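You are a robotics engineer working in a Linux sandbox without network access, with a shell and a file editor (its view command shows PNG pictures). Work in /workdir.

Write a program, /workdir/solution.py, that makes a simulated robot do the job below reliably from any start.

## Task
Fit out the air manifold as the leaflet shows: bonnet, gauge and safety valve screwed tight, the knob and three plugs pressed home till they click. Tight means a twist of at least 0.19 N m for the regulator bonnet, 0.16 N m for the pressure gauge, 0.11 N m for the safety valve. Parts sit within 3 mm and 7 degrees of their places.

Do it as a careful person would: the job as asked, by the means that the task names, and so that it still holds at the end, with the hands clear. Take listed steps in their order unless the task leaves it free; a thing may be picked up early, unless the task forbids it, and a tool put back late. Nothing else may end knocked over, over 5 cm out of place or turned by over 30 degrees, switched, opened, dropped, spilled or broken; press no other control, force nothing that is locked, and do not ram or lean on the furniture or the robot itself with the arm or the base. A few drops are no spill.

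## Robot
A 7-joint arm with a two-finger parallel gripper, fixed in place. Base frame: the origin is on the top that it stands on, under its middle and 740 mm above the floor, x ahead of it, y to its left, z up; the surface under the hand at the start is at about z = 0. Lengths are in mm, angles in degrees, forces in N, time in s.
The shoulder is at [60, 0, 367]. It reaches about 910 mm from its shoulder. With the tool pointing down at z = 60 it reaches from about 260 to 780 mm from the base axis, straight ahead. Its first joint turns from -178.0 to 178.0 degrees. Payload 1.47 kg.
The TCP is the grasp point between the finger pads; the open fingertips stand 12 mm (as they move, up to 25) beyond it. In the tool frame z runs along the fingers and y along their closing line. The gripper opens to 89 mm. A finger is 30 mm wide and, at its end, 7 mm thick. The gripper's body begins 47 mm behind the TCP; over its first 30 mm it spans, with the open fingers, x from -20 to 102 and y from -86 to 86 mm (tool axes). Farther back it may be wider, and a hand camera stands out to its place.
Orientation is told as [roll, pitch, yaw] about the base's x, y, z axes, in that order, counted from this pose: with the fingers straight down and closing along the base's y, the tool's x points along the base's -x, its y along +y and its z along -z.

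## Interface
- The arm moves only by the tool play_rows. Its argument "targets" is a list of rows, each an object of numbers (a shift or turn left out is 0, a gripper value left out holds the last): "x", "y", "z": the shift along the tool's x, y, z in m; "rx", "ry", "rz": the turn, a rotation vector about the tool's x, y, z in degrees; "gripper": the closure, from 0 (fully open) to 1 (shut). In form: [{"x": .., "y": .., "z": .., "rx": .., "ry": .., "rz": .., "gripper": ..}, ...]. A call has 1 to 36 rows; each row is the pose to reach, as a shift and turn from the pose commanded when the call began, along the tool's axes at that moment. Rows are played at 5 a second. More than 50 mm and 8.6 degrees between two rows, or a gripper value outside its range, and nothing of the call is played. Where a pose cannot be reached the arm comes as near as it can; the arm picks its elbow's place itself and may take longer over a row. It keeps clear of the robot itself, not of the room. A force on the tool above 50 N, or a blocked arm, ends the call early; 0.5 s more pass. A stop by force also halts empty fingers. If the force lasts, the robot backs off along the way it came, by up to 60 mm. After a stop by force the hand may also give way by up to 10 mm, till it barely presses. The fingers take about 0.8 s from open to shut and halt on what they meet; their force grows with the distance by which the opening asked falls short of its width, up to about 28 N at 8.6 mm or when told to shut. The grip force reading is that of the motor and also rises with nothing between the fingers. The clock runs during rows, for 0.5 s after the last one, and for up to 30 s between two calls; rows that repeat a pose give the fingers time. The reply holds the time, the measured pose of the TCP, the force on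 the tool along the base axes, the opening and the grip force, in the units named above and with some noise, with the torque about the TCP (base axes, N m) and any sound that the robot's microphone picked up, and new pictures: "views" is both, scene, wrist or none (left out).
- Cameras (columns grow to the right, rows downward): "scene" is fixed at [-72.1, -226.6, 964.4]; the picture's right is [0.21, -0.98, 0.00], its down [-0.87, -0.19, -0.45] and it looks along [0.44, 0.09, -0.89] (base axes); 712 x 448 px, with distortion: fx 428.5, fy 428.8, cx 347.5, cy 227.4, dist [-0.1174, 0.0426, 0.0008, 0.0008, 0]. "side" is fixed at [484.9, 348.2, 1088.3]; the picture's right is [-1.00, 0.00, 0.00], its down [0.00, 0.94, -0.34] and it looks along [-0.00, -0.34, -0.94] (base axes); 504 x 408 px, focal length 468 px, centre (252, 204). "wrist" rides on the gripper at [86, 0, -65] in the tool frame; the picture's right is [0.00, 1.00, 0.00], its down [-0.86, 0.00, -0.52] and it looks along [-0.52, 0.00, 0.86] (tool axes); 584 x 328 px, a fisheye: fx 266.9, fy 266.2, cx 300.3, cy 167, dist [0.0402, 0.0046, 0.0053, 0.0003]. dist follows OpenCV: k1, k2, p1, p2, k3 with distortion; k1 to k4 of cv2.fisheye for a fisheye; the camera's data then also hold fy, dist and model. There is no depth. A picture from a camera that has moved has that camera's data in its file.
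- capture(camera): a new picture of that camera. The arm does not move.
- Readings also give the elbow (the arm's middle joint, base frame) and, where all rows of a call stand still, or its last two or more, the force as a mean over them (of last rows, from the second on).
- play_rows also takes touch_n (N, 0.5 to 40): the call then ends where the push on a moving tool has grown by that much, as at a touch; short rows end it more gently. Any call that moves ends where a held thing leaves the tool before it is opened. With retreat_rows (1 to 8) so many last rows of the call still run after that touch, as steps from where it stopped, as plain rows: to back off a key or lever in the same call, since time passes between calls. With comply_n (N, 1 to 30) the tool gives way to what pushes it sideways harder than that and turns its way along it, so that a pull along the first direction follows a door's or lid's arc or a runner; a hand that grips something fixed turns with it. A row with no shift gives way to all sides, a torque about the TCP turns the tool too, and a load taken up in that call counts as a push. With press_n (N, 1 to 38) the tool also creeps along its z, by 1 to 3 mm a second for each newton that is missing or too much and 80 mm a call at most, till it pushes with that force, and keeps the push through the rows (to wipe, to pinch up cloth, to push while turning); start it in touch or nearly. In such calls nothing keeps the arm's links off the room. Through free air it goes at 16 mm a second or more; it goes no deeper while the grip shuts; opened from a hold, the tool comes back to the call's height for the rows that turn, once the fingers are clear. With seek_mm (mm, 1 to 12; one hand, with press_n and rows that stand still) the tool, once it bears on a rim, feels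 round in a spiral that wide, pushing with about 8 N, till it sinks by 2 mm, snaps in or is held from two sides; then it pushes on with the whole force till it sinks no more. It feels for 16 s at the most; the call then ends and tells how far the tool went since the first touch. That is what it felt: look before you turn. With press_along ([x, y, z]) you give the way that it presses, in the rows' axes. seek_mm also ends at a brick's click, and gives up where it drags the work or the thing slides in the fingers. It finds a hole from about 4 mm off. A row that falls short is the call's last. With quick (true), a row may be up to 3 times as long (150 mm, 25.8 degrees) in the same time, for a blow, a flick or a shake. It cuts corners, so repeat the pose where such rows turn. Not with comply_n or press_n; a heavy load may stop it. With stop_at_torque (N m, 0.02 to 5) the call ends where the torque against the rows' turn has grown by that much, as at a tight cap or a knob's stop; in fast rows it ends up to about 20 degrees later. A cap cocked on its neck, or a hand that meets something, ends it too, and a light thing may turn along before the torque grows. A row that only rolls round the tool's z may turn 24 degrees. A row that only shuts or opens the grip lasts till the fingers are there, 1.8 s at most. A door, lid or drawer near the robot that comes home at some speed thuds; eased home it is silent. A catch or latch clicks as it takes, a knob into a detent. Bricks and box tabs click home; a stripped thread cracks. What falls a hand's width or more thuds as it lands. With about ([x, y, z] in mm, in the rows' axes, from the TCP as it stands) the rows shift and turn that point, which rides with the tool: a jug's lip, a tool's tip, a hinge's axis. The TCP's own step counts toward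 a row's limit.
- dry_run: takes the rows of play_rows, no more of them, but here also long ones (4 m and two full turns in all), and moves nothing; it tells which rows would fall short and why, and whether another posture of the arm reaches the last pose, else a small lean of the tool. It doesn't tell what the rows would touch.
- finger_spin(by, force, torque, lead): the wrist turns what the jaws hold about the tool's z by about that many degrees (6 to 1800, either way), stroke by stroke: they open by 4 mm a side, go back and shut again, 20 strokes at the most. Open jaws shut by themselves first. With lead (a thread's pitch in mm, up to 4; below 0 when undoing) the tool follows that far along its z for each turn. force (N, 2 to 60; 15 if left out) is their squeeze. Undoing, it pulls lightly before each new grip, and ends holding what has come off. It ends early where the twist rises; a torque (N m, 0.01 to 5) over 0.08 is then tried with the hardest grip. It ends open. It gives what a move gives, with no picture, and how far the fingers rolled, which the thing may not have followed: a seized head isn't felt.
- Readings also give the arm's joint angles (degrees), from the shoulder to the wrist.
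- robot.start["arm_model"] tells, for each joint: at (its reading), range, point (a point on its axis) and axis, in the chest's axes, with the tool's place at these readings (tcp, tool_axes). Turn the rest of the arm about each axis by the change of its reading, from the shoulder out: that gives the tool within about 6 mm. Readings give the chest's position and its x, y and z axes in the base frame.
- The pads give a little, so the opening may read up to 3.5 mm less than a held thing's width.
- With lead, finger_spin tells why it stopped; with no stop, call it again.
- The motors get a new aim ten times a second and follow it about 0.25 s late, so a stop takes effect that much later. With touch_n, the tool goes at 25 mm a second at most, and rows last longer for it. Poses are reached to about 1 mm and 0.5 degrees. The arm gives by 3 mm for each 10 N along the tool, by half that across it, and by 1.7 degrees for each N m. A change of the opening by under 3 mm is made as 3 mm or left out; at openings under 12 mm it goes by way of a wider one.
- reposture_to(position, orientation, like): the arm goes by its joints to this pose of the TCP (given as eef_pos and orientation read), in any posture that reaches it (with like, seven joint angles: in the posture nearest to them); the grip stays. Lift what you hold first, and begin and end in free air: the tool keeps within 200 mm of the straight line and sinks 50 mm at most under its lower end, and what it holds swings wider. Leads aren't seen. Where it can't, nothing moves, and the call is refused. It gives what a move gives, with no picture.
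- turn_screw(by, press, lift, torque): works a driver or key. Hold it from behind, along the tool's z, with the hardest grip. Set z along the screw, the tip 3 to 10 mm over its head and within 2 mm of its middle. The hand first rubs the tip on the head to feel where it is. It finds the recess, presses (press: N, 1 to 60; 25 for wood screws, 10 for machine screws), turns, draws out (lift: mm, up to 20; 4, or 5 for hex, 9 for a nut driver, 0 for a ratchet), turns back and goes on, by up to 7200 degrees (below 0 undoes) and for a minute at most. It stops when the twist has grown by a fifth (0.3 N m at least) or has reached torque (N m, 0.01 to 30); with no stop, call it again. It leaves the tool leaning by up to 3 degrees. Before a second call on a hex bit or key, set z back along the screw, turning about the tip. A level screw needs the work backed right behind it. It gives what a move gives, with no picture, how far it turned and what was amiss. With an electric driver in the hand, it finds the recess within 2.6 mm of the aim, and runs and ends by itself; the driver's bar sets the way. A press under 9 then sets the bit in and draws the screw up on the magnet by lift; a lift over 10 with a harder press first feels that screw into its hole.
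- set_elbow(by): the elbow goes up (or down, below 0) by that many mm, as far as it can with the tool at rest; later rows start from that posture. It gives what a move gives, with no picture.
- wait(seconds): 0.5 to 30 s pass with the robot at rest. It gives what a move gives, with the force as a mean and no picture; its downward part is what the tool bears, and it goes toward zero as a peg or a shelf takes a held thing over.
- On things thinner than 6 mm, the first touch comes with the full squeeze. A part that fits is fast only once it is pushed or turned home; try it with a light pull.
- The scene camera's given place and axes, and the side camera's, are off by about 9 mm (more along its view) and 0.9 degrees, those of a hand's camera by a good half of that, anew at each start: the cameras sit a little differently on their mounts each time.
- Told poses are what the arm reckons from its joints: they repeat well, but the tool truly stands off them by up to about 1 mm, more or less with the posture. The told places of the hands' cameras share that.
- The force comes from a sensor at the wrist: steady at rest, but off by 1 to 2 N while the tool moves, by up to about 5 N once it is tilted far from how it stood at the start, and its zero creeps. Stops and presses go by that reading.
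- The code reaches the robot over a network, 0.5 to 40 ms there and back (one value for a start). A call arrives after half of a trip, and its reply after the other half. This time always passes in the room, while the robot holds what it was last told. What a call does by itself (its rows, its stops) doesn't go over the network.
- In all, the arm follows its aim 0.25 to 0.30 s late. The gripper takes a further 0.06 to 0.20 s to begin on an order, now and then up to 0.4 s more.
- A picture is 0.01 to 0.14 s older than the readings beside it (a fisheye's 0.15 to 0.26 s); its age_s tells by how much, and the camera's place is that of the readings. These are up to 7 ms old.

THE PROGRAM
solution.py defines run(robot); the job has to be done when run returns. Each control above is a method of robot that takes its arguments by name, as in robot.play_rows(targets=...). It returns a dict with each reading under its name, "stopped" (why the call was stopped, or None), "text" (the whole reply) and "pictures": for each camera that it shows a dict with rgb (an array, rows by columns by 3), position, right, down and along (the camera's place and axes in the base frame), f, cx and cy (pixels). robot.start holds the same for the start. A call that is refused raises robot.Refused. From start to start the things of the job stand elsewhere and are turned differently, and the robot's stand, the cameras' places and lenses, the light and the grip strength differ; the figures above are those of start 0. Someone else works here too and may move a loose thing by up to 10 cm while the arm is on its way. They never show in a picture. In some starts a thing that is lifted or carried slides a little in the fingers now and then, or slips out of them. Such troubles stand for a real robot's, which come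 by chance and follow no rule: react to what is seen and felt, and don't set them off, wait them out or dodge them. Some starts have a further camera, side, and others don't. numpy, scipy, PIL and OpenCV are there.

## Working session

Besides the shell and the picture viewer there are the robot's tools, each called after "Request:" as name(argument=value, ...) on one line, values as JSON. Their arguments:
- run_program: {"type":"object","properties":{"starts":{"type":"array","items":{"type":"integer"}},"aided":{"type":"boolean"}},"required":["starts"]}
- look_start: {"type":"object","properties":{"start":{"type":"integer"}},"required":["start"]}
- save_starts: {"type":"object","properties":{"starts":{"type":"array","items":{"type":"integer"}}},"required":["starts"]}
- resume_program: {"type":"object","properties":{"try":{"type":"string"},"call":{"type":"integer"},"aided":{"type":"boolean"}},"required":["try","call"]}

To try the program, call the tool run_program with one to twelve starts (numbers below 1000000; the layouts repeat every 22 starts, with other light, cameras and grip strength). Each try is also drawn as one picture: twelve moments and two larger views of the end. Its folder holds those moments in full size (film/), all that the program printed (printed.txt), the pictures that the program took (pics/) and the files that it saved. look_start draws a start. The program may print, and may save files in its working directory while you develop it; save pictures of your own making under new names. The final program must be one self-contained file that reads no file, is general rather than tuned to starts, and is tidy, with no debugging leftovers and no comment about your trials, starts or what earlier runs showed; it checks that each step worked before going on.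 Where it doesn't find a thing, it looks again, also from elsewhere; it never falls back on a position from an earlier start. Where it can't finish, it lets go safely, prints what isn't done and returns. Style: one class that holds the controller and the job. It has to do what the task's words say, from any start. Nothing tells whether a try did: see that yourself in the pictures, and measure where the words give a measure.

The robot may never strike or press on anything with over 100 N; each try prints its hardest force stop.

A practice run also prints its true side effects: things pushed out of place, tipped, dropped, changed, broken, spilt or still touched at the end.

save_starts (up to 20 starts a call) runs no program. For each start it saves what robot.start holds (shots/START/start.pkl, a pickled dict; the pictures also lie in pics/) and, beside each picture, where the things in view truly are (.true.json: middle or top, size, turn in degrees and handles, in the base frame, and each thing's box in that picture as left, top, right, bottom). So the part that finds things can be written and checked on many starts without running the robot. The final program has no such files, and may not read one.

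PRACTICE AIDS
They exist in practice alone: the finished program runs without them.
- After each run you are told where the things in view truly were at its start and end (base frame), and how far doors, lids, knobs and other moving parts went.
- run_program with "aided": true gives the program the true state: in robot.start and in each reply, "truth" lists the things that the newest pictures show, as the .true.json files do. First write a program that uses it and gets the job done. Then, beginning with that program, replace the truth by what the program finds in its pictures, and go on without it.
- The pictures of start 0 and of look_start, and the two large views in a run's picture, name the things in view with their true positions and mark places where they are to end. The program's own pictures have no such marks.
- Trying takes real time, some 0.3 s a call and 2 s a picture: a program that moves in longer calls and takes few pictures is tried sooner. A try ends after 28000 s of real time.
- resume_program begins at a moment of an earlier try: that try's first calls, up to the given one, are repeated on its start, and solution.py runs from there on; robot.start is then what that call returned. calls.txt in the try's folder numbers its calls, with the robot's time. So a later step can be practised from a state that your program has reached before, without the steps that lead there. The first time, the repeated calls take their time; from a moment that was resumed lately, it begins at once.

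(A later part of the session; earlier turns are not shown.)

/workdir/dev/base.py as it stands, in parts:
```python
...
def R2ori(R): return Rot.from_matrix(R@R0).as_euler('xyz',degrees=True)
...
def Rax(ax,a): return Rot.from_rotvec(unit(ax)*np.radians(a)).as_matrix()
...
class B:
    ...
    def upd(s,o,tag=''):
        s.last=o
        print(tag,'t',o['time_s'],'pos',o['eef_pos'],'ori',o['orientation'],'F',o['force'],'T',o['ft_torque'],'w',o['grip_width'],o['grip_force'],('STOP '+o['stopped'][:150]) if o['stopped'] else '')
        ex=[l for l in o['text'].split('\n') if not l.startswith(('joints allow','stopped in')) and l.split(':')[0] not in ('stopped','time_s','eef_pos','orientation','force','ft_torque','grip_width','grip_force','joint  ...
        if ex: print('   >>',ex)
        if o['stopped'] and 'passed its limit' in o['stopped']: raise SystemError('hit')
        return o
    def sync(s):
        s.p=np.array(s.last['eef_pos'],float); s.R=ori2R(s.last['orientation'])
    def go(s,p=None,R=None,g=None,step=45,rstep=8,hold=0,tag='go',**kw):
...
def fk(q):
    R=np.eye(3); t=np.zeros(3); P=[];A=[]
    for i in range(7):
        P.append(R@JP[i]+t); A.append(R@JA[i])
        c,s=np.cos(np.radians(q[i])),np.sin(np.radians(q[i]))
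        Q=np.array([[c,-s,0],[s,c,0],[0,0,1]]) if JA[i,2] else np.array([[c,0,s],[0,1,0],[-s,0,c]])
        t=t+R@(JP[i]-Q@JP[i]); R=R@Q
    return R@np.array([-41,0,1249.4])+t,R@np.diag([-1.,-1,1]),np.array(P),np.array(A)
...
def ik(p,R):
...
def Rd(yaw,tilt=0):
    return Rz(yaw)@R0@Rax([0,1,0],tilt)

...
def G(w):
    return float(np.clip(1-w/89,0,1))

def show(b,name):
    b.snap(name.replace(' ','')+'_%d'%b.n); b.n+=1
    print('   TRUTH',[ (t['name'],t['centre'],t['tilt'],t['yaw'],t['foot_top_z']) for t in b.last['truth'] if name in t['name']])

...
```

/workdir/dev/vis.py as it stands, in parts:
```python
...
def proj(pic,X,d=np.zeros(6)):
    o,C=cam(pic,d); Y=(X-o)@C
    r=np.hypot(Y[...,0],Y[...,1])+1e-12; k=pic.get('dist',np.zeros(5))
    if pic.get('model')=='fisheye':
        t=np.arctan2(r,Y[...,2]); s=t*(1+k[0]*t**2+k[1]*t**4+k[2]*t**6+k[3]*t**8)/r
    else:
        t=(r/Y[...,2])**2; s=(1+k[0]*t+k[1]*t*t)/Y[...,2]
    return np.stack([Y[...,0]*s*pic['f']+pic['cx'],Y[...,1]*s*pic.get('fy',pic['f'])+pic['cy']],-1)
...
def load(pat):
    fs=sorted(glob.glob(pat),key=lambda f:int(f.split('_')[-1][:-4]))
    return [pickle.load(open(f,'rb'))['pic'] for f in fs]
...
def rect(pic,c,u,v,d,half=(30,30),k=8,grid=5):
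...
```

Request:
resume_program(try="006_start0", call=93, aided=true)

```text
start 0: the program crashed; ended at 201 s after 67 calls; force stops 0; side effects: am valve is still touched; picture: runs/012_start0/film.png
truly, at the start (base frame, mm): valve poppet middle [406.0, -177.0, 18.0], turned -11.0 degrees; nylon piston middle [567.0, 6.0, 13.0], turned -9.0 degrees; coil spring middle [568.0, 90.0, 14.0], turned -77.0 degrees; spring seat middle [720.0, -205.0, 9.0], turned -56.0 degrees; regulator bonnet middle [842.0, -142.0, 21.0], turned -124.0 degrees; regulator knob middle [431.0, -48.0, 10.0], turned -147.0 degrees; pressure gauge middle [644.0, -153.0, 21.0], turned -179.0 degrees; safety valve middle [306.0, -55.0, 11.0], turned 162.0 degrees; blanking plug middle [194.0, -32.0, 9.0], turned -152.0 degrees; blanking plug middle [64.0, -251.0, 9.0], turned 57.0 degrees; blanking plug middle [227.0, -300.0, 9.0], turned -51.0 degrees; drilled block middle [550.0, -230.0, 9.0], turned 180.0 degrees; plug block middle [270.0, -230.0, 12.0], turned 180.0 degrees; leaflet middle [368.0, -449.0, 133.0], turned 176.0 degrees
truly, at the end (base frame, mm): nylon piston middle [525.0, -110.0, 59.0], turned -21.0 degrees; regulator bonnet middle [842.0, -142.0, 21.0], turned -124.0 degrees; regulator knob middle [431.0, -48.0, 10.0], turned -147.0 degrees; pressure gauge middle [644.0, -153.0, 21.0], turned -179.0 degrees; safety valve middle [418.0, 57.0, 152.0], turned -166.0 degrees; blanking plug middle [194.0, -32.0, 9.0], turned -152.0 degrees; blanking plug middle [64.0, -251.0, 9.0], turned 57.0 degrees; blanking plug middle [310.0, -110.0, 65.0], turned -101.0 degrees; drilled block middle [550.0, -230.0, 9.0], turned 180.0 degrees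; plug block middle [270.0, -230.0, 12.0], turned 180.0 degrees
 0.7] T [-0.02, 0.02, 0.02] w 18.9 27.7 STOP stopped in row 3: the force on the tool changed by as much as was asked; the commanded pose now lies on the row's line, as far along as the tool got
go t 192.0 pos [419.9, 40.4, 25.5] ori [0.4, 0.2, -90.3] F [0.1, -0.2, 0.4] T [0.0, 0.0, 0.01] w 38.4 0.0 
   >> ['mean force: [0.18, -0.24, 0.44]']
go t 193.4 pos [419.8, 40.2, 120.6] ori [0.4, 0.2, -89.8] F [0.3, 0.0, 0.4] T [-0.01, 0.02, 0.01] w 38.4 0.0 
{'name': 'safety valve', 'centre': [418.0, 57.0, 12.0], 'size': [23.0, 23.0, 52.0], 'yaw': -165.0, 'tilt': 94, 'foot_top_z': [-5.0, 28.0]}
jump t 195.6 pos [418.5, 43.6, 149.5] ori [0.1, 49.9, -90.1] F [1.6, -3.2, 1.2] T [0.14, 0.19, 0.22] w 38.4 0.0 
go t 197.0 pos [417.1, 44.0, 43.6] ori [0.0, 49.9, -90.1] F [1.4, -3.2, 1.2] T [0.13, 0.15, 0.2] w 38.4 0.0 
go t 198.2 pos [418.2, 43.2, 29.6] ori [0.0, 49.9, -90.2] F [1.5, -3.2, 1.3] T [0.13, 0.18, 0.2] w 38.4 0.0 
grip t 199.3 pos [418.2, 43.1, 29.5] ori [0.0, 49.9, -89.7] F [1.3, -3.3, 1.2] T [0.14, 0.18, 0.2] w 22.8 28.0 
   >> ['mean force: [1.3, -3.2, 1.28]']
go t 200.7 pos [418.1, 42.6, 169.2] ori [0.1, 50.1, -89.8] F [1.2, -3.0, 0.6] T [0.11, 0.15, 0.18] w 22.8 27.7 
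   TRUTH [('safety valve', [418.0, 57.0, 152.0], 95, -165.0, [135.0, 168.0])]
   AXIS [-1.60420534e-16  7.84393645e-17  1.00000000e+00]
Traceback (most recent call last):
  File "solution.py", line 132, in run
    tilted(np.array(t['centre']),ax(90),-4,52,30,23,[395.3,-110.1],34,'safety',14)
    ~~~~~~^^^^^^^^^^^^^^^^^^^^^^^^^^^^^^^^^^^^^^^^^^^^^^^^^^^^^^^^^^^^^^^^^^^^^^^^
  File "solution.py", line 118, in tilted
    b.jump(q+[0,0,90],R2); show(b,name); b.go(q+[0,0,8],R2,hold=1); b.go(q+[0,0,3],R2,hold=1); show(b,name)
    ~~~~~~^^^^^^^^^^^^^^^
  File "solution.py", line 85, in jump
    o=s.upd(s.r.reposture_to(position=[float(v) for v in p],orientation=[float(v) for v in R2ori(R)],like=[float(v) for v in q]),'jump')
            ~~~~~~~~~~~~~~~~^^^^^^^^^^^^^^^^^^^^^^^^^^^^^^^^^^^^^^^^^^^^^^^^^^^^^^^^^^^^^^^^^^^^^^^^^^^^^^^^^^^^^^^^^^^^^^^^^^^^
Refused: it found no way there; nothing moved
```

```bash
cd /workdir; grep -v "^   >> \['mean force: [^']*'\]$" runs/012_start0/printed.txt | sed -n 12,60p | cut -c1-260
```

```text
{'name': 'blanking plug', 'centre': [420.0, 50.0, 9.0], 'size': [18.0, 18.0, 39.0], 'yaw': 0.0, 'tilt': 90, 'foot_top_z': [-2.0, 19.0]}
jump t 139.2 pos [420.3, 28.7, 149.6] ori [0.0, 50.1, -89.9] F [1.6, -3.2, 1.2] T [0.16, 0.17, 0.21] w 34.5 0.1 
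go t 140.6 pos [419.9, 29.2, 44.0] ori [0.0, 50.1, -89.9] F [1.5, -3.1, 1.3] T [0.12, 0.17, 0.19] w 34.5 0.0 
go t 141.8 pos [420.2, 28.5, 29.0] ori [0.0, 50.1, -89.9] F [1.6, -3.2, 1.3] T [0.13, 0.18, 0.23] w 34.5 0.1 
grip t 142.9 pos [420.1, 28.8, 28.8] ori [0.0, 50.1, -90.0] F [1.6, -3.1, 1.2] T [0.13, 0.18, 0.22] w 17.7 27.5 
go t 144.3 pos [419.2, 29.8, 168.9] ori [-0.1, 50.1, -90.0] F [1.4, -3.2, 1.0] T [0.15, 0.17, 0.2] w 17.7 27.7 
   TRUTH [('blanking plug', [194.0, -32.0, 9.0], 90, -152.0, [0.0, 18.0]), ('blanking plug', [64.0, -251.0, 9.0], 90, 57.0, [0.0, 18.0]), ('blanking plug', [419.0, 51.0, 149.0], 90, 0.0, [138.0, 160.0])]
   AXIS [-1.60812265e-16 -3.35786793e-17  1.00000000e+00]
jump t 148.9 pos [310.0, -130.4, 193.6] ori [0.1, -40.0, 90.0] F [1.2, -2.7, 0.7] T [0.2, 0.14, 0.16] w 17.7 27.5 
   TRUTH [('blanking plug', [194.0, -32.0, 9.0], 90, -152.0, [0.0, 18.0]), ('blanking plug', [64.0, -251.0, 9.0], 90, 57.0, [0.0, 18.0]), ('blanking plug', [310.0, -111.0, 172.0], 0, -102.0, [153.0, 192.0])]
go t 150.1 pos [310.6, -129.7, 109.8] ori [0.1, -39.9, 90.1] F [1.1, -2.7, 0.6] T [0.2, 0.14, 0.14] w 17.7 27.8 
go t 151.1 pos [309.9, -130.4, 106.0] ori [0.1, -39.9, 89.6] F [1.2, -2.6, 0.5] T [0.2, 0.17, 0.15] w 17.7 28.5 
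   TRUTH [('blanking plug', [194.0, -32.0, 9.0], 90, -152.0, [0.0, 18.0]), ('blanking plug', [64.0, -251.0, 9.0], 90, 57.0, [0.0, 18.0]), ('blanking plug', [310.0, -110.0, 85.0], 0, -102.0, [65.0, 104.0])]
touch t 152.7 pos [310.8, -130.4, 100.6] ori [0.1, -39.9, 89.6] F [0.8, -2.8, 1.3] T [0.2, 0.14, 0.14] w 17.7 28.4 STOP stopped in row 5: the force on the tool changed by as much as was asked; the commanded pose now lies on the row's line, as far along as the 
   TIP [ 310.96156635 -110.6005764    59.89991743]
   TRUTH [('blanking plug', [194.0, -32.0, 9.0], 90, -152.0, [0.0, 18.0]), ('blanking plug', [64.0, -251.0, 9.0], 90, 57.0, [0.0, 18.0]), ('blanking plug', [311.0, -110.0, 80.0], 0, -102.0, [60.0, 99.0])]
go t 153.7 pos [310.8, -130.3, 100.6] ori [0.1, -39.9, 89.6] F [1.0, -2.6, 0.7] T [0.21, 0.13, 0.13] w 31.5 0.1 
   TRUTH [('blanking plug', [194.0, -32.0, 9.0], 90, -152.0, [0.0, 18.0]), ('blanking plug', [64.0, -251.0, 9.0], 90, 57.0, [0.0, 18.0]), ('blanking plug', [311.0, -110.0, 78.0], 3, -101.0, [58.0, 98.0])]
go t 154.7 pos [309.8, -130.5, 191.4] ori [-0.4, -40.0, 89.9] F [1.6, -2.9, 1.1] T [0.21, 0.2, 0.2] w 31.5 0.1 
   TRUTH [('blanking plug', [194.0, -32.0, 9.0], 90, -152.0, [0.0, 18.0]), ('blanking plug', [64.0, -251.0, 9.0], 90, 57.0, [0.0, 18.0]), ('blanking plug', [311.0, -110.0, 78.0], 3, -101.0, [58.0, 98.0])]
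jump t 156.6 pos [310.4, -109.5, 200.4] ori [0.3, 0.0, 180.0] F [0.1, 0.2, 0.1] T [-0.03, 0.0, 0.01] w 31.5 0.1 
go t 157.7 pos [309.6, -110.5, 134.7] ori [-0.3, 0.0, -179.9] F [0.2, 0.0, 0.2] T [-0.02, 0.01, 0.01] w 0.0 22.2 
top t 159.4 pos [310.9, -110.3, 120.3] ori [-0.3, 0.1, -179.9] F [0.2, 0.0, 0.3] T [-0.01, 0.01, 0.0] w 0.0 22.8 STOP stopped in row 6: the force on the tool changed by as much as was asked; the commanded pose now lies on the row's line, as far along as the to
push t 160.6 pos [310.6, -110.5, 119.3] ori [-0.3, 0.1, -179.9] F [0.1, 0.0, 0.2] T [-0.03, 0.01, -0.01] w 0.0 22.9 
push t 161.8 pos [310.3, -110.2, 118.0] ori [-0.3, 0.1, -179.9] F [0.2, -0.1, 0.2] T [0.0, 0.03, 0.0] w 0.0 22.7 
push t 163.0 pos [311.0, -110.5, 117.5] ori [-0.2, 0.1, -179.9] F [-0.2, 0.1, 4.0] T [-0.02, 0.06, 0.01] w 0.0 22.3 
push t 164.2 pos [311.0, -110.4, 116.4] ori [-0.2, 0.1, -179.9] F [-0.7, -0.1, 4.7] T [-0.01, 0.04, 0.01] w 0.0 22.1 
push t 165.3 pos [310.5, -110.4, 115.3] ori [-0.2, 0.1, -179.9] F [-2.1, -0.3, 5.9] T [-0.03, 0.09, -0.01] w 0.0 22.8 
push t 166.5 pos [310.6, -110.7, 115.3] ori [-0.3, 0.0, -179.9] F [-3.1, 0.9, 9.2] T [0.03, 0.12, 0.03] w 0.0 21.8 
push t 167.7 pos [310.9, -110.6, 115.3] ori [-0.2, 0.0, -179.9] F [-4.8, 0.2, 14.7] T [0.0, 0.2, 0.01] w 0.0 22.0 
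push t 168.9 pos [311.1, -110.7, 115.2] ori [-0.2, -0.1, -179.9] F [-6.0, 0.4, 17.6] T [0.01, 0.23, 0.01] w 0.0 21.9 
push t 170.1 pos [310.6, -110.7, 114.4] ori [-0.2, 0.0, -179.9] F [-6.6, 1.2, 21.0] T [0.03, 0.27, 0.01] w 0.0 22.5 
push t 171.2 pos [310.8, -110.7, 114.1] ori [-0.2, -0.1, -179.9] F [-7.9, 1.3, 23.5] T [0.04, 0.31, 0.02] w 0.0 22.6 
push t 172.4 pos [310.6, -110.9, 113.1] ori [-0.2, -0.2, -179.9] F [-9.7, 1.7, 27.8] T [0.05, 0.39, 0.02] w 0.0 21.6 
push t 173.6 pos [309.9, -110.8, 108.8] ori [-0.2, -0.2, -179.9] F [-6.7, 0.5, 18.2] T [0.02, 0.26, 0.01] w 0.0 21.9 
   >> ['mean force: [-7.09, 0.64, 19.63]', 'heard: snap']
push t 174.8 pos [310.1, -111.0, 108.7] ori [-0.3, -0.3, -179.8] F [-9.7, 2.3, 25.7] T [0.08, 0.36, 0.04] w 0.0 22.2 
push t 176.0 pos [310.1, -110.9, 108.7] ori [-0.2, -0.4, -179.9] F [-10.7, 1.1, 28.4] T [0.04, 0.4, 0.0] w 0.0 22.1 
go t 176.9 pos [310.3, -110.3, 159.6] ori [-0.2, 0.2, -179.8] F [0.1, 0.1, 0.3] T [-0.04, 0.0, 0.0] w 0.0 22.7 
   TRUTH [('blanking plug', [194.0, -32.0, 9.0], 90, -152.0, [0.0, 18.0]), ('blanking plug', [64.0, -251.0, 9.0], 90, 57.0, [0.0, 18.0]), ('blanking plug', [310.0, -110.0, 65.0], 1, -101.0, [45.0, 85.0])]
go t 177.8 pos [310.2, -110.3, 159.8] ori [-0.3, 0.1, -179.9] F [0.1, 0.1, 0.1] T [-0.03, 0.0, 0.01] w 0.0 22.6 
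go t 178.9 pos [288.8, -49.0, 160.7] ori [0.2, 0.0, 161.7] F [0.1, 0.1, 0.7] T [-0.01, 0.0, 0.01] w 26.9 0.1 
go t 180.4 pos [288.5, -49.8, 65.0] ori [0.1, -0.2, 161.8] F [0.1, 0.1, 0.4] T [-0.03, 0.01, 0.02] w 26.9 0.0 
go t 182.6 pos [289.2, -48.7, 25.9] ori [0.0, 0.0, 162.1] F [0.3, -0.1, 0.1] T [0.0, 0.03, 0.01] w 26.9 0.1 
grip t 183.8 pos [289.5, -48.8, 25.9] ori [0.0, 0.1, 162.1] F [0.6, -0.1, 0.4] T [-0.02, 0.04, 0.01] w 18.9 27.7 
go t 185.2 pos [288.2, -49.3, 140.5] ori [0.1, 0.0, 162.1] F [0.5, -0.1, -0.3] T [0.01, 0.06, 0.0] w 18.9 28.1 
go t 188.5 pos [420.7, 39.7, 140.5] ori [0.2, 0.2, -90.3] F [0.1, -0.3, 0.0] T [0.03, -0.02, 0.01] w 18.9 27.8 
go t 189.7 pos [420.0, 39.3, 33.9] ori [0.4, 0.2, -90.3] F [0.1, -0.4, -0.5] T [0.02, -0.01, 0.0] w 18.9 28.5 
set t 191.1 pos [420.1, 39.6, 25.7] ori [0.4, 0.2, -90.3] F [0.2, -0.7, 0.7] T [-0.02, 0.02, 0.02] w 18.9 27.7 STOP stopped in row 3: the force on the tool changed by as much as was asked; the commanded pose now lies on the row's line, as far along as the tool
```

```bash
cd /workdir; python - <<'E'
import sys; sys.path.insert(0,'dev')
from vis import *
P=load('runs/012_start0/blanking_*.pkl'); print(len(P))
cv2.imwrite('/tmp/o.png',np.vstack([np.hstack([P[i]['rgb'][...,::-1] for i in r]) for r in ((0,1),(2,3),(4,6))]))
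E
```

```text
7
```

View /tmp/o.png

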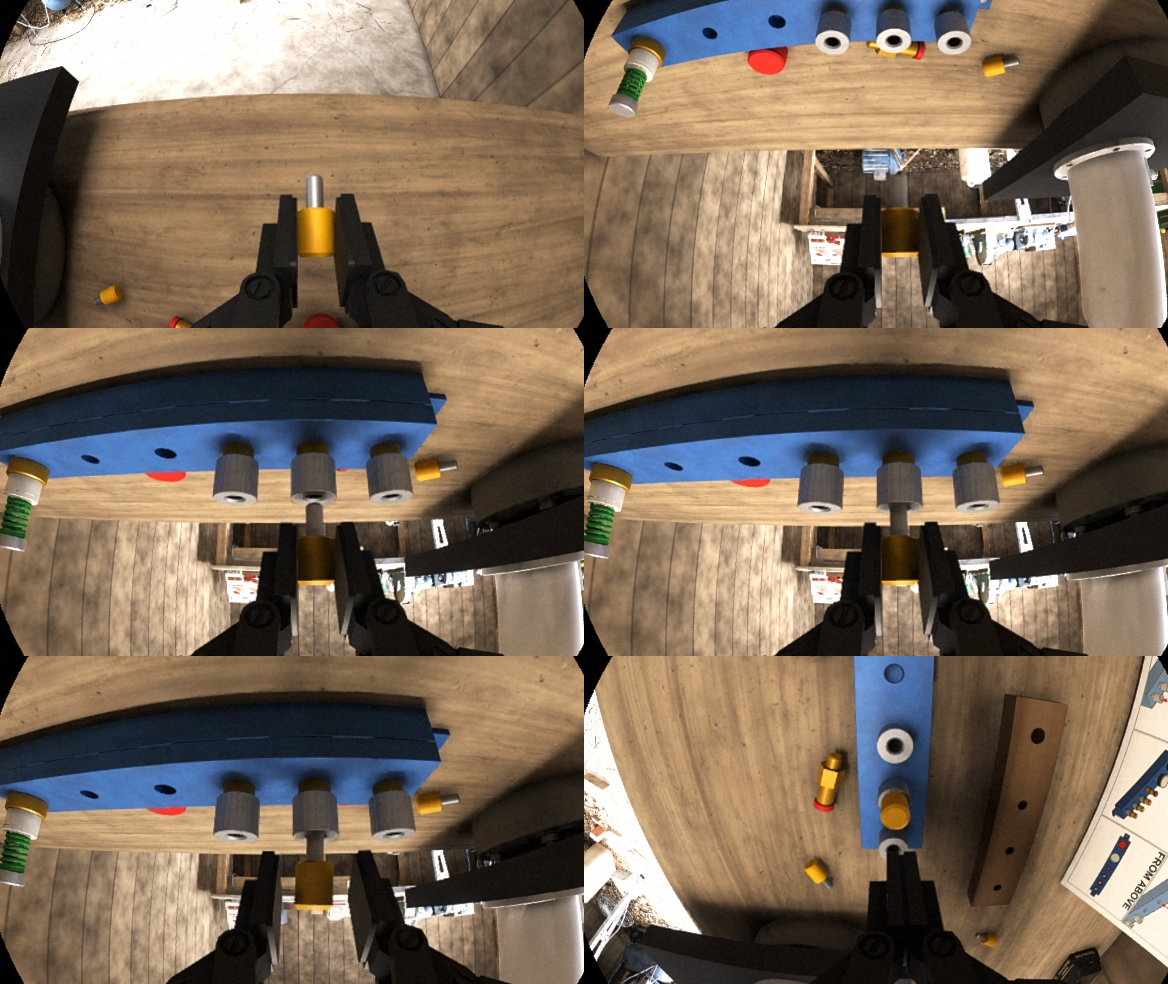

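```bash
cd /workdir; cat >> dev/base.py <<'E'
def jump(s,p,R):
    p=np.array(p,float); q=ik(p,R)
    q0=np.array([float(v) for v in s.last['text'].split('joint angles: [')[1].split(']')[0].split(',')])
    n=int(np.ceil(np.abs(q-q0).max()/100)); print('   q',q0,q.round())
    for i in range(1,n+1):
        qi=q0+(q-q0)*i/n; pi,Ri=fk(qi)[:2]
        o=s.upd(s.r.reposture_to(position=[float(v) for v in pi],orientation=[float(v) for v in R2ori(Ri)],like=[float(v) for v in qi]),'jump')
    print('   got',o['text'].split('joint angles: [')[1].split(']')[0])
    s.sync()
    return o
B.jump=jump
E
cat > dev/e10.py <<'E'
def run(robot):
    b=B(robot); name='safety'; print(list(robot.start))
    c=np.array([418,57,11.6]); a=np.array([0,-np.cos(.07),-np.sin(.07)]); tipT=Rd(270,50).T@(c-a*26-[418.2,43.1,29.5])
    P=[395.3,-110.1]; R2=Rd(90,-44); q=np.array([*P,34])-R2@tipT
    b.jump(q+[0,0,90],R2); b.go(q+[0,0,8],R2,hold=1); b.go(q+[0,0,3],R2,hold=1); show(b,name)
    b.go(q-[0,0,14],R2,touch_n=3,step=2,tag='touch'); print('   TIP',b.p+b.R@tipT); show(b,name)
    b.go(g=G(23+14)); show(b,name); b.go(b.p+[0,0,90]); show(b,name)
    b.jump([395,-110,170],Rd(180)); b.go([*P,120],Rd(180),g=G(36),hold=1); show(b,name)
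    b.go([*P,72],Rd(180),touch_n=4); b.go(g=1,tag='grip'); show(b,name)
    for k in range(14):
        b.go(g=G(34)); b.go(R=Rd(180)@Rax([0,0,1],-150),rstep=23) if k==0 else None
        if k:
            b.go(R=b.R@Rax([0,0,1],-150),rstep=23); b.go([*P,72-.9*k],Rd(180)@Rax([0,0,1],-150),rstep=23)
        b.go(g=1,tag='grip')
        rows=[dict(rz=20.*i,z=1.3e-3*20*i/360) for i in range(1,16)]
        o=b.upd(robot.play_rows(targets=rows,stop_at_torque=.08),'turn'); b.sync(); show(b,name)
        if o['stopped']: break
    for k in range(12):
        o=b.upd(robot.play_rows(targets=[dict(rz=4.)]*3),'step'); b.sync()
        if abs(o['ft_torque'][2])>.3: break
    show(b,name)
E
cat dev/base.py dev/e10.py > solution.py; tail -3 runs/012_start0/calls.txt
```

```text
157 199.3 s play_rows
158 200.7 s play_rows
159 200.8 s capture
```

Request:
resume_program(try="012_start0", call=158, aided=true)

```text
start 0: the program ran to its end; ended at 282 s after 59 calls; force stops 0; side effects: am valve is still touched; picture: runs/013_start0/film.png
truly, at the start (base frame, mm): valve poppet middle [406.0, -177.0, 18.0], turned -11.0 degrees; nylon piston middle [567.0, 6.0, 13.0], turned -9.0 degrees; coil spring middle [568.0, 90.0, 14.0], turned -77.0 degrees; spring seat middle [720.0, -205.0, 9.0], turned -56.0 degrees; regulator bonnet middle [842.0, -142.0, 21.0], turned -124.0 degrees; regulator knob middle [431.0, -48.0, 10.0], turned -147.0 degrees; pressure gauge middle [644.0, -153.0, 21.0], turned -179.0 degrees; safety valve middle [306.0, -55.0, 11.0], turned 162.0 degrees; blanking plug middle [194.0, -32.0, 9.0], turned -152.0 degrees; blanking plug middle [64.0, -251.0, 9.0], turned 57.0 degrees; blanking plug middle [227.0, -300.0, 9.0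], turned -51.0 degrees; drilled block middle [550.0, -230.0, 9.0], turned 180.0 degrees; plug block middle [270.0, -230.0, 12.0], turned 180.0 degrees; leaflet middle [368.0, -449.0, 133.0], turned 176.0 degrees
truly, at the end (base frame, mm): nylon piston middle [525.0, -110.0, 59.0], turned -21.0 degrees; coil spring middle [525.0, -110.0, 76.0], turned -76.0 degrees; spring seat middle [525.0, -110.0, 90.0], turned -56.0 degrees; regulator bonnet middle [842.0, -142.0, 21.0], turned -124.0 degrees; regulator knob middle [431.0, -48.0, 10.0], turned -147.0 degrees; pressure gauge middle [644.0, -153.0, 21.0], turned -179.0 degrees; safety valve middle [395.0, -110.0, 50.0], turned -74.0 degrees; blanking plug middle [194.0, -32.0, 9.0], turned -152.0 degrees; blanking plug middle [64.0, -251.0, 9.0], turned 57.0 degrees; blanking plug middle [310.0, -110.0, 65.0], turned -101.0 degrees; plug block middle [270.0, -230.0, 12.0], turned 180.0 degrees; drilled block middle [550.0, -230.0, 9.0], turned 180.0 degrees; leaflet middle [368.0, -449.0, 133.0], turned 176.0 degrees
110.3, 69.0] ori [0.0, 0.0, -30.3] F [0.3, -0.1, 0.4] T [0.02, 0.03, 0.01] w 34.0 0.2 
grip t 264.3 pos [396.0, -110.5, 69.0] ori [0.0, 0.0, -30.4] F [0.2, -0.2, 0.2] T [0.0, 0.02, 0.02] w 22.8 27.6 
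   >> ['mean force: [0.14, -0.15, 0.27]']
turn t 267.4 pos [395.0, -110.2, 68.0] ori [0.0, -0.3, 102.6] F [-0.1, -3.0, 0.3] T [-0.09, 0.04, -0.07] w 22.8 28.4 STOP stopped in row 13: the torque grew by the amount asked; the commanded pose is now the measured one
   TRUTH [('safety valve', [395.0, -110.0, 50.0], 0, -52.0, [24.0, 76.0])]
step t 268.6 pos [394.9, -110.2, 68.0] ori [0.0, -0.1, 99.1] F [0.0, -3.7, 0.1] T [-0.01, 0.01, 0.1] w 22.8 27.7 
   >> ['mean force: [0.01, -3.81, 0.09]']
step t 269.8 pos [394.9, -110.2, 68.0] ori [-0.1, -0.2, 94.9] F [0.0, -3.9, 0.2] T [-0.06, 0.04, 0.14] w 22.8 27.9 
   >> ['mean force: [-0.02, -3.91, 0.26]']
step t 271.0 pos [394.9, -110.1, 68.0] ori [-0.1, -0.1, 91.2] F [0.1, -4.1, 0.1] T [-0.04, 0.06, 0.15] w 22.8 27.8 
   >> ['mean force: [0.07, -4.11, 0.16]']
step t 272.2 pos [394.9, -110.2, 68.0] ori [0.0, -0.4, 87.4] F [0.0, -4.1, 0.2] T [-0.11, 0.01, 0.2] w 22.8 27.5 
   >> ['mean force: [0.03, -4.07, 0.23]']
step t 273.4 pos [394.8, -110.1, 68.0] ori [-0.1, -0.1, 83.3] F [0.3, -3.8, 0.4] T [-0.05, 0.08, 0.19] w 22.8 27.8 
   >> ['mean force: [0.22, -3.82, 0.31]']
step t 274.5 pos [395.0, -109.9, 68.0] ori [0.2, 0.0, 79.1] F [-0.3, -2.6, 0.2] T [-0.13, -0.07, 0.16] w 22.8 28.3 
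   >> ['mean force: [-0.01, -3.34, 0.15]']
step t 275.7 pos [395.1, -109.1, 67.8] ori [0.2, -0.3, 75.3] F [1.1, -2.0, 0.3] T [-0.04, 0.02, 0.25] w 22.8 28.1 
   >> ['mean force: [0.62, -2.03, 0.23]']
step t 276.9 pos [395.3, -108.7, 67.9] ori [0.0, -0.2, 71.6] F [2.2, -1.7, 0.2] T [-0.06, -0.03, 0.22] w 22.8 27.8 
   >> ['mean force: [1.53, -2.43, 0.22]']
step t 278.1 pos [395.5, -108.3, 67.9] ori [-0.1, -0.4, 67.7] F [3.0, -0.3, 0.2] T [0.0, -0.03, 0.18] w 22.8 27.6 
   >> ['mean force: [2.87, -0.5, 0.22]']
step t 279.2 pos [395.8, -108.3, 68.0] ori [0.3, -0.6, 63.4] F [3.3, -0.8, 0.3] T [0.01, -0.02, 0.24] w 22.8 27.7 
   >> ['mean force: [3.3, -0.66, 0.22]']
step t 280.4 pos [396.3, -107.9, 67.8] ori [0.4, -0.4, 59.8] F [3.3, -0.5, 0.1] T [-0.02, -0.14, 0.27] w 22.8 28.2 
   >> ['mean force: [3.26, -0.63, 0.08]']
step t 281.6 pos [396.0, -108.4, 67.8] ori [0.0, -0.6, 55.8] F [4.2, -1.2, 0.3] T [0.02, -0.05, 0.25] w 22.8 27.9 
   >> ['mean force: [4.12, -1.03, 0.2]']
   TRUTH [('safety valve', [395.0, -110.0, 50.0], 0, -74.0, [24.0, 76.0])]
```

```bash
cd /workdir; grep -v "^   >> \['mean force: [^']*'\]$" runs/013_start0/printed.txt | sed -n 1,62p | cut -c1-200; python - <<'E'
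import sys; sys.path.insert(0,'dev')
from vis import *
P=load('runs/013_start0/safety_*.pkl'); print(len(P))
cv2.imwrite('/tmp/o.png',np.vstack([np.hstack([P[i]['rgb'][...,::-1] for i in r]) for r in ((0,2),(4,5))]))
E
```

```text
['stopped', 'text', 'time_s', 'eef_pos', 'orientation', 'force', 'ft_torque', 'grip_width', 'grip_force', 'joint angles', 'elbow', "joints allow a turn about the tool's z of", 'chest position', 'chest
   q [ -18.9   11.1    0.8  141.    54.8   62.8 -150. ] [-40.  18.   0. 129.  35.  69.  27.]
jump t 203.2 pos [417.9, -41.1, 166.4] ori [-47.4, 0.7, -179.6] F [1.4, -3.2, 0.5] T [0.16, 0.17, 0.2] w 22.8 27.8 
jump t 205.8 pos [395.7, -129.5, 163.3] ori [-0.2, -44.2, 90.3] F [1.4, -3.1, 0.3] T [0.2, 0.18, 0.18] w 22.8 28.2 
   got -38.8, 17.8, -1.2, 128.6, 35.0, 69.8, 26.4
go t 206.9 pos [394.2, -128.3, 80.0] ori [0.2, -43.9, 89.6] F [1.4, -2.8, 0.2] T [0.17, 0.16, 0.18] w 22.8 27.6 
go t 207.9 pos [395.9, -129.0, 75.9] ori [0.2, -43.9, 90.1] F [1.3, -3.0, 0.4] T [0.17, 0.16, 0.16] w 22.8 27.8 
   TRUTH [('safety valve', [396.0, -111.0, 63.0], 2, -73.0, [36.0, 89.0])]
touch t 209.6 pos [395.1, -128.5, 68.8] ori [0.1, -44.0, 90.2] F [1.4, -2.7, 1.7] T [0.24, 0.12, 0.19] w 22.8 28.1 STOP stopped in row 6: the force on the tool changed by as much as was asked; the com
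   TIP [ 395.16299757 -109.67831226   30.1822947 ]
   TRUTH [('safety valve', [395.0, -110.0, 56.0], 0, -74.0, [30.0, 82.0])]
go t 210.7 pos [395.2, -128.5, 68.7] ori [0.1, -44.0, 90.2] F [1.3, -2.9, 1.0] T [0.17, 0.17, 0.17] w 36.8 0.0 
   TRUTH [('safety valve', [395.0, -110.0, 56.0], 0, -74.0, [30.0, 82.0])]
go t 211.8 pos [394.4, -128.6, 158.5] ori [-0.2, -43.9, 90.2] F [1.3, -2.9, 0.9] T [0.19, 0.16, 0.15] w 36.8 0.0 
   TRUTH [('safety valve', [395.0, -110.0, 56.0], 0, -74.0, [30.0, 82.0])]
   q [-37.9  18.1  -2.1 129.1  35.5  68.9  25.9] [-18.  -5.   0. 152.   0.  33. -18.]
jump t 213.6 pos [395.3, -109.9, 170.2] ori [-0.1, -0.1, -179.9] F [0.1, -0.2, 0.2] T [0.0, -0.01, 0.01] w 36.8 0.0 
   got -24.5, -5.0, 6.4, 152.2, 1.1, 32.8, -19.0
go t 214.7 pos [395.2, -111.0, 120.2] ori [0.0, 0.1, 179.9] F [0.2, -0.2, 0.3] T [0.0, 0.01, 0.0] w 36.8 0.1 
   TRUTH [('safety valve', [395.0, -110.0, 56.0], 0, -74.0, [30.0, 82.0])]
go t 217.3 pos [395.6, -109.4, 72.1] ori [0.0, 0.1, 180.0] F [0.0, -0.2, 0.3] T [0.01, -0.02, 0.02] w 36.8 0.1 
grip t 218.5 pos [395.5, -109.7, 72.1] ori [0.0, 0.1, 179.9] F [-0.2, -1.7, 0.3] T [0.0, -0.01, 0.0] w 22.8 28.1 
   TRUTH [('safety valve', [395.0, -110.0, 56.0], 0, -74.0, [30.0, 82.0])]
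go t 219.7 pos [395.5, -109.3, 72.0] ori [0.0, 0.1, 179.9] F [0.1, -0.1, 0.3] T [-0.01, -0.01, 0.02] w 33.6 0.2 
go t 221.7 pos [396.0, -108.8, 71.5] ori [-0.2, -0.1, -29.7] F [0.0, 0.0, 0.3] T [-0.02, -0.02, 0.01] w 34.0 0.1 
grip t 222.8 pos [394.3, -109.5, 71.5] ori [-0.3, 0.0, -29.8] F [-2.5, -1.0, 1.4] T [-0.04, 0.0, 0.01] w 22.8 27.8 
turn t 227.2 pos [394.5, -110.3, 70.4] ori [0.0, 0.0, 29.9] F [-2.0, -0.8, 1.4] T [-0.02, -0.03, -0.02] w 22.8 27.6 
   TRUTH [('safety valve', [395.0, -110.0, 54.0], 0, -14.0, [28.0, 80.0])]
go t 228.2 pos [395.7, -109.9, 70.3] ori [0.0, 0.0, 30.0] F [0.1, -0.1, 0.2] T [0.0, -0.01, 0.01] w 34.0 0.2 
go t 230.3 pos [395.7, -109.5, 71.0] ori [0.2, -0.1, -179.6] F [-0.1, 0.1, 0.3] T [-0.04, -0.03, 0.01] w 34.0 0.0 
go t 232.3 pos [395.3, -109.7, 70.7] ori [0.0, -0.1, -30.1] F [0.1, -0.1, 0.3] T [0.01, 0.0, 0.01] w 34.0 0.1 
grip t 233.5 pos [395.3, -110.0, 70.8] ori [-0.1, -0.1, -30.2] F [0.2, -0.3, 0.4] T [-0.04, 0.01, 0.01] w 22.8 27.6 
turn t 237.1 pos [395.2, -109.7, 69.7] ori [0.1, -0.3, 29.4] F [0.4, 1.2, 0.2] T [0.0, -0.03, -0.02] w 22.8 27.9 
   TRUTH [('safety valve', [395.0, -110.0, 53.0], 0, 45.0, [27.0, 79.0])]
go t 238.3 pos [395.3, -109.7, 69.7] ori [0.1, -0.3, 29.5] F [0.2, 0.1, 0.2] T [-0.04, 0.02, 0.01] w 33.6 0.1 
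go t 240.3 pos [395.0, -110.2, 69.7] ori [0.1, -0.1, 179.8] F [0.2, 0.2, 0.2] T [-0.07, 0.01, 0.01] w 33.6 0.1 
go t 242.2 pos [395.4, -109.8, 70.2] ori [0.1, -0.1, -29.9] F [0.0, -0.4, 0.4] T [0.02, -0.03, 0.0] w 33.6 0.1 
grip t 243.4 pos [395.5, -110.1, 70.5] ori [0.1, -0.1, -30.0] F [-0.7, -1.8, 0.5] T [-0.02, 0.0, 0.01] w 22.8 27.3 
turn t 247.0 pos [395.4, -109.5, 69.4] ori [0.0, -0.3, 29.9] F [-0.2, 0.9, 0.2] T [0.01, 0.0, -0.02] w 22.8 27.4 
   TRUTH [('safety valve', [395.0, -110.0, 52.0], 0, 105.0, [26.0, 78.0])]
go t 248.0 pos [395.5, -109.5, 69.4] ori [0.0, -0.3, 29.9] F [0.1, -0.2, 0.2] T [0.0, -0.01, 0.0] w 33.6 0.0 
go t 250.0 pos [395.1, -110.1, 69.3] ori [0.0, 0.0, 179.9] F [-0.1, -0.3, 0.2] T [0.02, -0.02, 0.0] w 33.6 0.1 
go t 252.0 pos [395.3, -109.4, 69.4] ori [0.2, -0.3, -30.0] F [0.1, -0.1, 0.1] T [0.0, 0.01, 0.0] w 33.6 0.1 
grip t 253.2 pos [395.1, -109.9, 69.4] ori [0.1, -0.2, -30.2] F [-0.4, -1.2, 0.2] T [-0.05, 0.03, -0.02] w 22.8 27.9 
turn t 257.9 pos [395.0, -109.9, 68.4] ori [-0.1, -0.2, 29.9] F [-0.8, 0.1, 0.3] T [-0.02, 0.0, -0.02] w 22.8 27.4 
   TRUTH [('safety valve', [395.0, -110.0, 51.0], 0, 165.0, [25.0, 77.0])]
go t 259.2 pos [395.0, -109.9, 68.4] ori [-0.1, -0.3, 30.0] F [0.0, -0.1, 0.1] T [0.0, -0.01, 0.01] w 34.0 0.0 
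go t 261.1 pos [395.1, -109.6, 67.7] ori [0.0, 0.1, -179.6] F [0.1, 0.1, 0.1] T [-0.02, -0.01, 0.0] w 34.0 0.1 
go t 263.1 pos [396.0, -110.3, 69.0] ori [0.0, 0.0, -30.3] F [0.3, -0.1, 0.4] T [0.02, 0.03, 0.01] w 34.0 0.2 
grip t 264.3 pos [396.0, -110.5, 69.0] ori [0.0, 0.0, -30.4] F [0.2, -0.2, 0.2] T [0.0, 0.02, 0.02] w 22.8 27.6 
turn t 267.4 pos [395.0, -110.2, 68.0] ori [0.0, -0.3, 102.6] F [-0.1, -3.0, 0.3] T [-0.09, 0.04, -0.07] w 22.8 28.4 STOP stopped in row 13: the torque grew by the amount asked; the commanded pose is 
   TRUTH [('safety valve', [395.0, -110.0, 50.0], 0, -52.0, [24.0, 76.0])]
step t 268.6 pos [394.9, -110.2, 68.0] ori [0.0, -0.1, 99.1] F [0.0, -3.7, 0.1] T [-0.01, 0.01, 0.1] w 22.8 27.7 
step t 269.8 pos [394.9, -110.2, 68.0] ori [-0.1, -0.2, 94.9] F [0.0, -3.9, 0.2] T [-0.06, 0.04, 0.14] w 22.8 27.9 
step t 271.0 pos [394.9, -110.1, 68.0] ori [-0.1, -0.1, 91.2] F [0.1, -4.1, 0.1] T [-0.04, 0.06, 0.15] w 22.8 27.8 
step t 272.2 pos [394.9, -110.2, 68.0] ori [0.0, -0.4, 87.4] F [0.0, -4.1, 0.2] T [-0.11, 0.01, 0.2] w 22.8 27.5 
step t 273.4 pos [394.8, -110.1, 68.0] ori [-0.1, -0.1, 83.3] F [0.3, -3.8, 0.4] T [-0.05, 0.08, 0.19] w 22.8 27.8 
step t 274.5 pos [395.0, -109.9, 68.0] ori [0.2, 0.0, 79.1] F [-0.3, -2.6, 0.2] T [-0.13, -0.07, 0.16] w 22.8 28.3 
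step t 275.7 pos [395.1, -109.1, 67.8] ori [0.2, -0.3, 75.3] F [1.1, -2.0, 0.3] T [-0.04, 0.02, 0.25] w 22.8 28.1 
step t 276.9 pos [395.3, -108.7, 67.9] ori [0.0, -0.2, 71.6] F [2.2, -1.7, 0.2] T [-0.06, -0.03, 0.22] w 22.8 27.8 
step t 278.1 pos [395.5, -108.3, 67.9] ori [-0.1, -0.4, 67.7] F [3.0, -0.3, 0.2] T [0.0, -0.03, 0.18] w 22.8 27.6 
step t 279.2 pos [395.8, -108.3, 68.0] ori [0.3, -0.6, 63.4] F [3.3, -0.8, 0.3] T [0.01, -0.02, 0.24] w 22.8 27.7 
12
```

View /tmp/o.png

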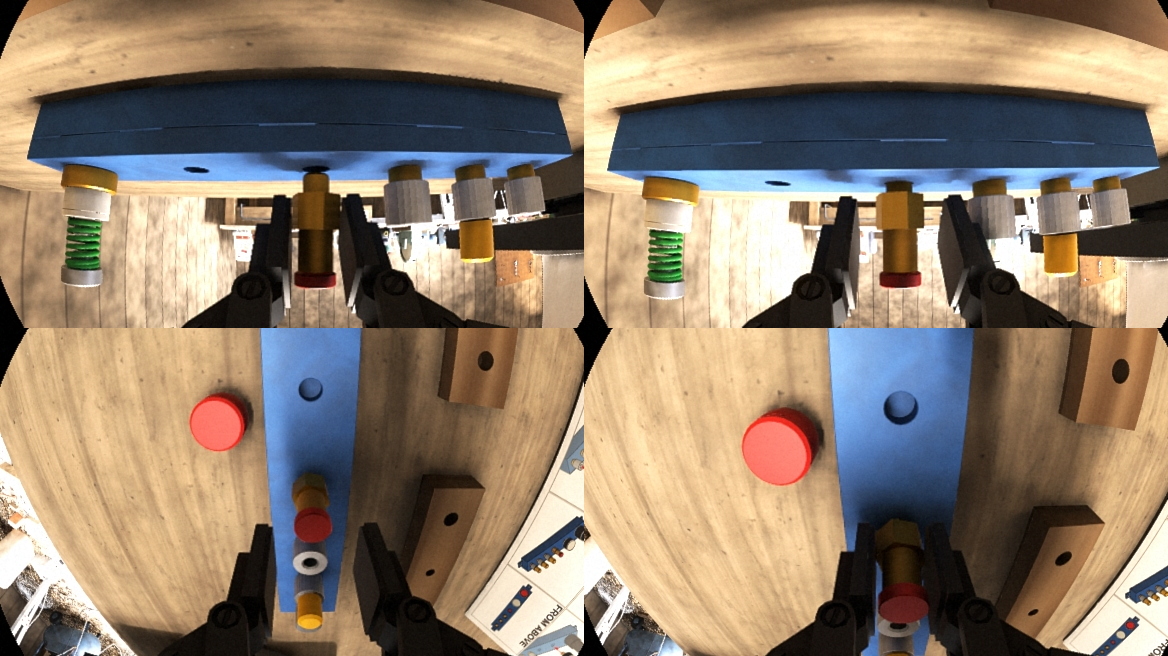

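```bash
cd /workdir; cat > /tmp/a.py <<'E'
import sys; sys.path.insert(0,'dev')
from vis import *
d=np.load('/tmp/d0.npy')[:6]
P=[pickle.load(open(f,'rb')) for f in glob.glob('runs/003_start0/*.pkl')+glob.glob('runs/004_start0/*.pkl')+glob.glob('runs/006_start0/*.pkl')+glob.glob('runs/007_start0/*.pkl')]
P=[p['pic'] if 'pic' in p else p for p in P]
ims=[]
c=np.array([842,-142,21.])
def sc(p):
    uv=proj(p,c,d); v=c-p['position']; 
    return np.linalg.norm(v)/max(.05,(-v[2]/np.linalg.norm(v)))**3+(1e9 if not(30<uv[0]<560 and 30<uv[1]<290) else 0)
for p in sorted(P,key=sc)[:4]:
    print(c,p['position'],sc(p))
    ims.append(rect(p,c,[1,0,0],[0,1,0],d,(60,60),3,10))
cv2.imwrite('/tmp/o.png',np.hstack(ims))
E
python /tmp/a.py
```

```text
[ 842. -142.   21.] [ 644.  -114.7  188. ] 988.0987975908992
[ 842. -142.   21.] [ 662.8 -187.8  161.9] 1044.8856129388644
[ 842. -142.   21.] [ 630.1 -205.1  158.1] 1777.475352186251
[ 842. -142.   21.] [ 450.2 -150.6  299.6] 2471.8901529328596
```

View /tmp/o.png

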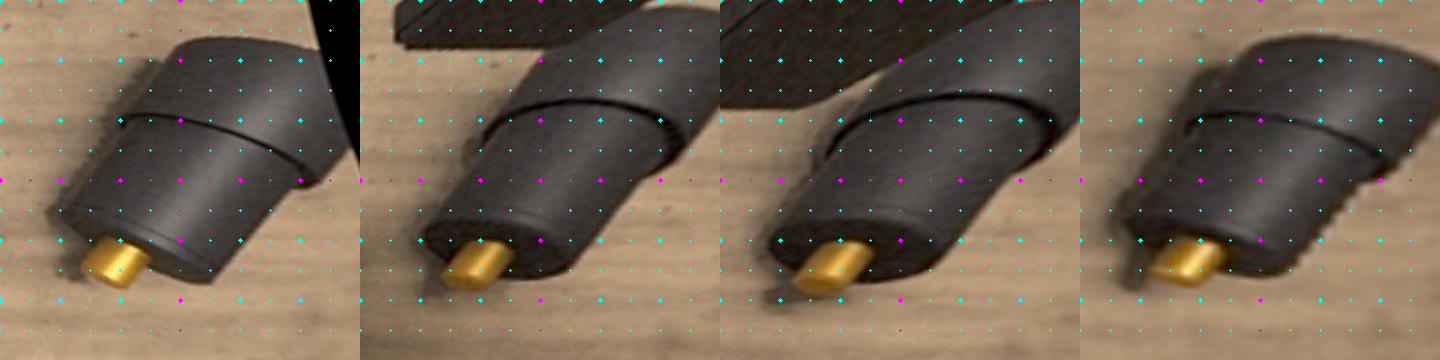

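```bash
cd /workdir; mkdir -p src; cat > /tmp/a.py <<'E'
import sys; sys.path.insert(0,'dev')
from vis import *
d=np.load('/tmp/d0.npy')[:6]
ims=[]
for name,c,h in (('poppet',[406,-177,18],26),('piston',[567,6,13],26),('spring',[568,90,14],26),('seat',[720,-205,9],26),('gauge',[644,-153,20],30),('knob',[431,-48,10],26)):
    P=load(f'runs/004_start0/{name}_*.pkl'); c=np.array(c,float)
    p=min(P,key=lambda p:-(c-p['position'])[2]/np.linalg.norm(c-p['position']))
    v=c-p['position']; u=np.cross(v,[0,0,1]); u/=np.linalg.norm(u); print(name,np.degrees(np.arcsin(-v[2]/np.linalg.norm(v))),np.linalg.norm(v))
    ims.append(rect(p,c,u,[0,0,1],d,(26,30),5,5))
cv2.imwrite('/tmp/o.png',np.hstack(ims))
s=pickle.load(open('shots/0/start.pkl','rb')); print({k:v for k,v in s.items() if k not in('pictures','text')}); print({k:(v if k!='rgb' else v.shape) for k,v in s['pictures']['wrist'].items()})
E
python /tmp/a.py
```

```text
poppet 57.151881374045786 171.16778318363535
piston 57.26392454593458 171.42779821254194
spring 57.16497728640311 171.61858873676823
seat 87.05445954689803 171.52661601046063
gauge 57.36258513385028 172.54474781922517
knob 57.29489995763304 171.9624668350626
{'stopped': None, 'time_s': 0.0, 'eef_pos': [459.8, -55.1, 262.0], 'orientation': [0.0, 0.0, 0.1], 'force': [0.0, 0.0, 0.0], 'ft_torque': [0.0, 0.0, 0.0], 'grip_width': 88.8, 'grip_force': 0.1, 'joint angles': [-96.7, -53.0, 75.9, 132.4, 53.4, 74.8, 131.1], 'elbow': [137.0, 219.1, 554.1], 'chest position': [0.1, 0.1, 367.0], 'chest axes': [[1.0, 0.0, 0.0], [0.0, 1.0, 0.0], [0.0, 0.0, 1.0]], 'arm_model': {'at': [-96.71, -52.96, 75.86, 132.37, 53.35, 74.83, 131.15], 'range': [[-175.0, 175.0], [-116.0, 118.0], [-175.0, 175.0], [-3.0, 181.0], [-175.0, 175.0], [-95.0, 178.0], [-175.0, 175.0]], 'point': [[60.0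, 0.0, 0.0], [60.0, 0.0, 0.0], [87.3, 232.3, 176.5], [137.0, 218.7, 186.8], [409.5, 1.9, 141.7], [409.5, 1.9, 141.7], [459.6, -55.3, 44.7]], 'axis': [[0.0, 0.0, 1.0], [0.9931, -0.1169, 0.0], [0.0933, 0.7928, 0.6023], [0.3109, 0.5515, -0.7741], [0.6359, -0.726, -0.2618], [0.7523, 0.6588, 0.0004], [0.0002, 0.0004, -1.0]], 'slides': [False, False, False, False, False, False, False], 'tcp': [459.7, -55.2, -105.1], 'tool_axes': [[-1.0, -0.001, -0.0002], [-0.001, 1.0, 0.0004], [0.0002, 0.0004, -1.0]]}}
{'position': array([373.8, -55.6, 326.3]), 'right': array([-0.,  1.,  0.]), 'down': array([0.86, 0.  , 0.52]), 'along': array([ 0.52,  0.  , -0.86]), 'f': 266.9, 'cx': 300.3, 'cy': 167.0, 'fy': 266.2, 'dist': array([0.04, 0.  , 0.01, 0.  ]), 'model': 'fisheye', 'age_s': 0.173, 'rgb': (328, 584, 3)}
```

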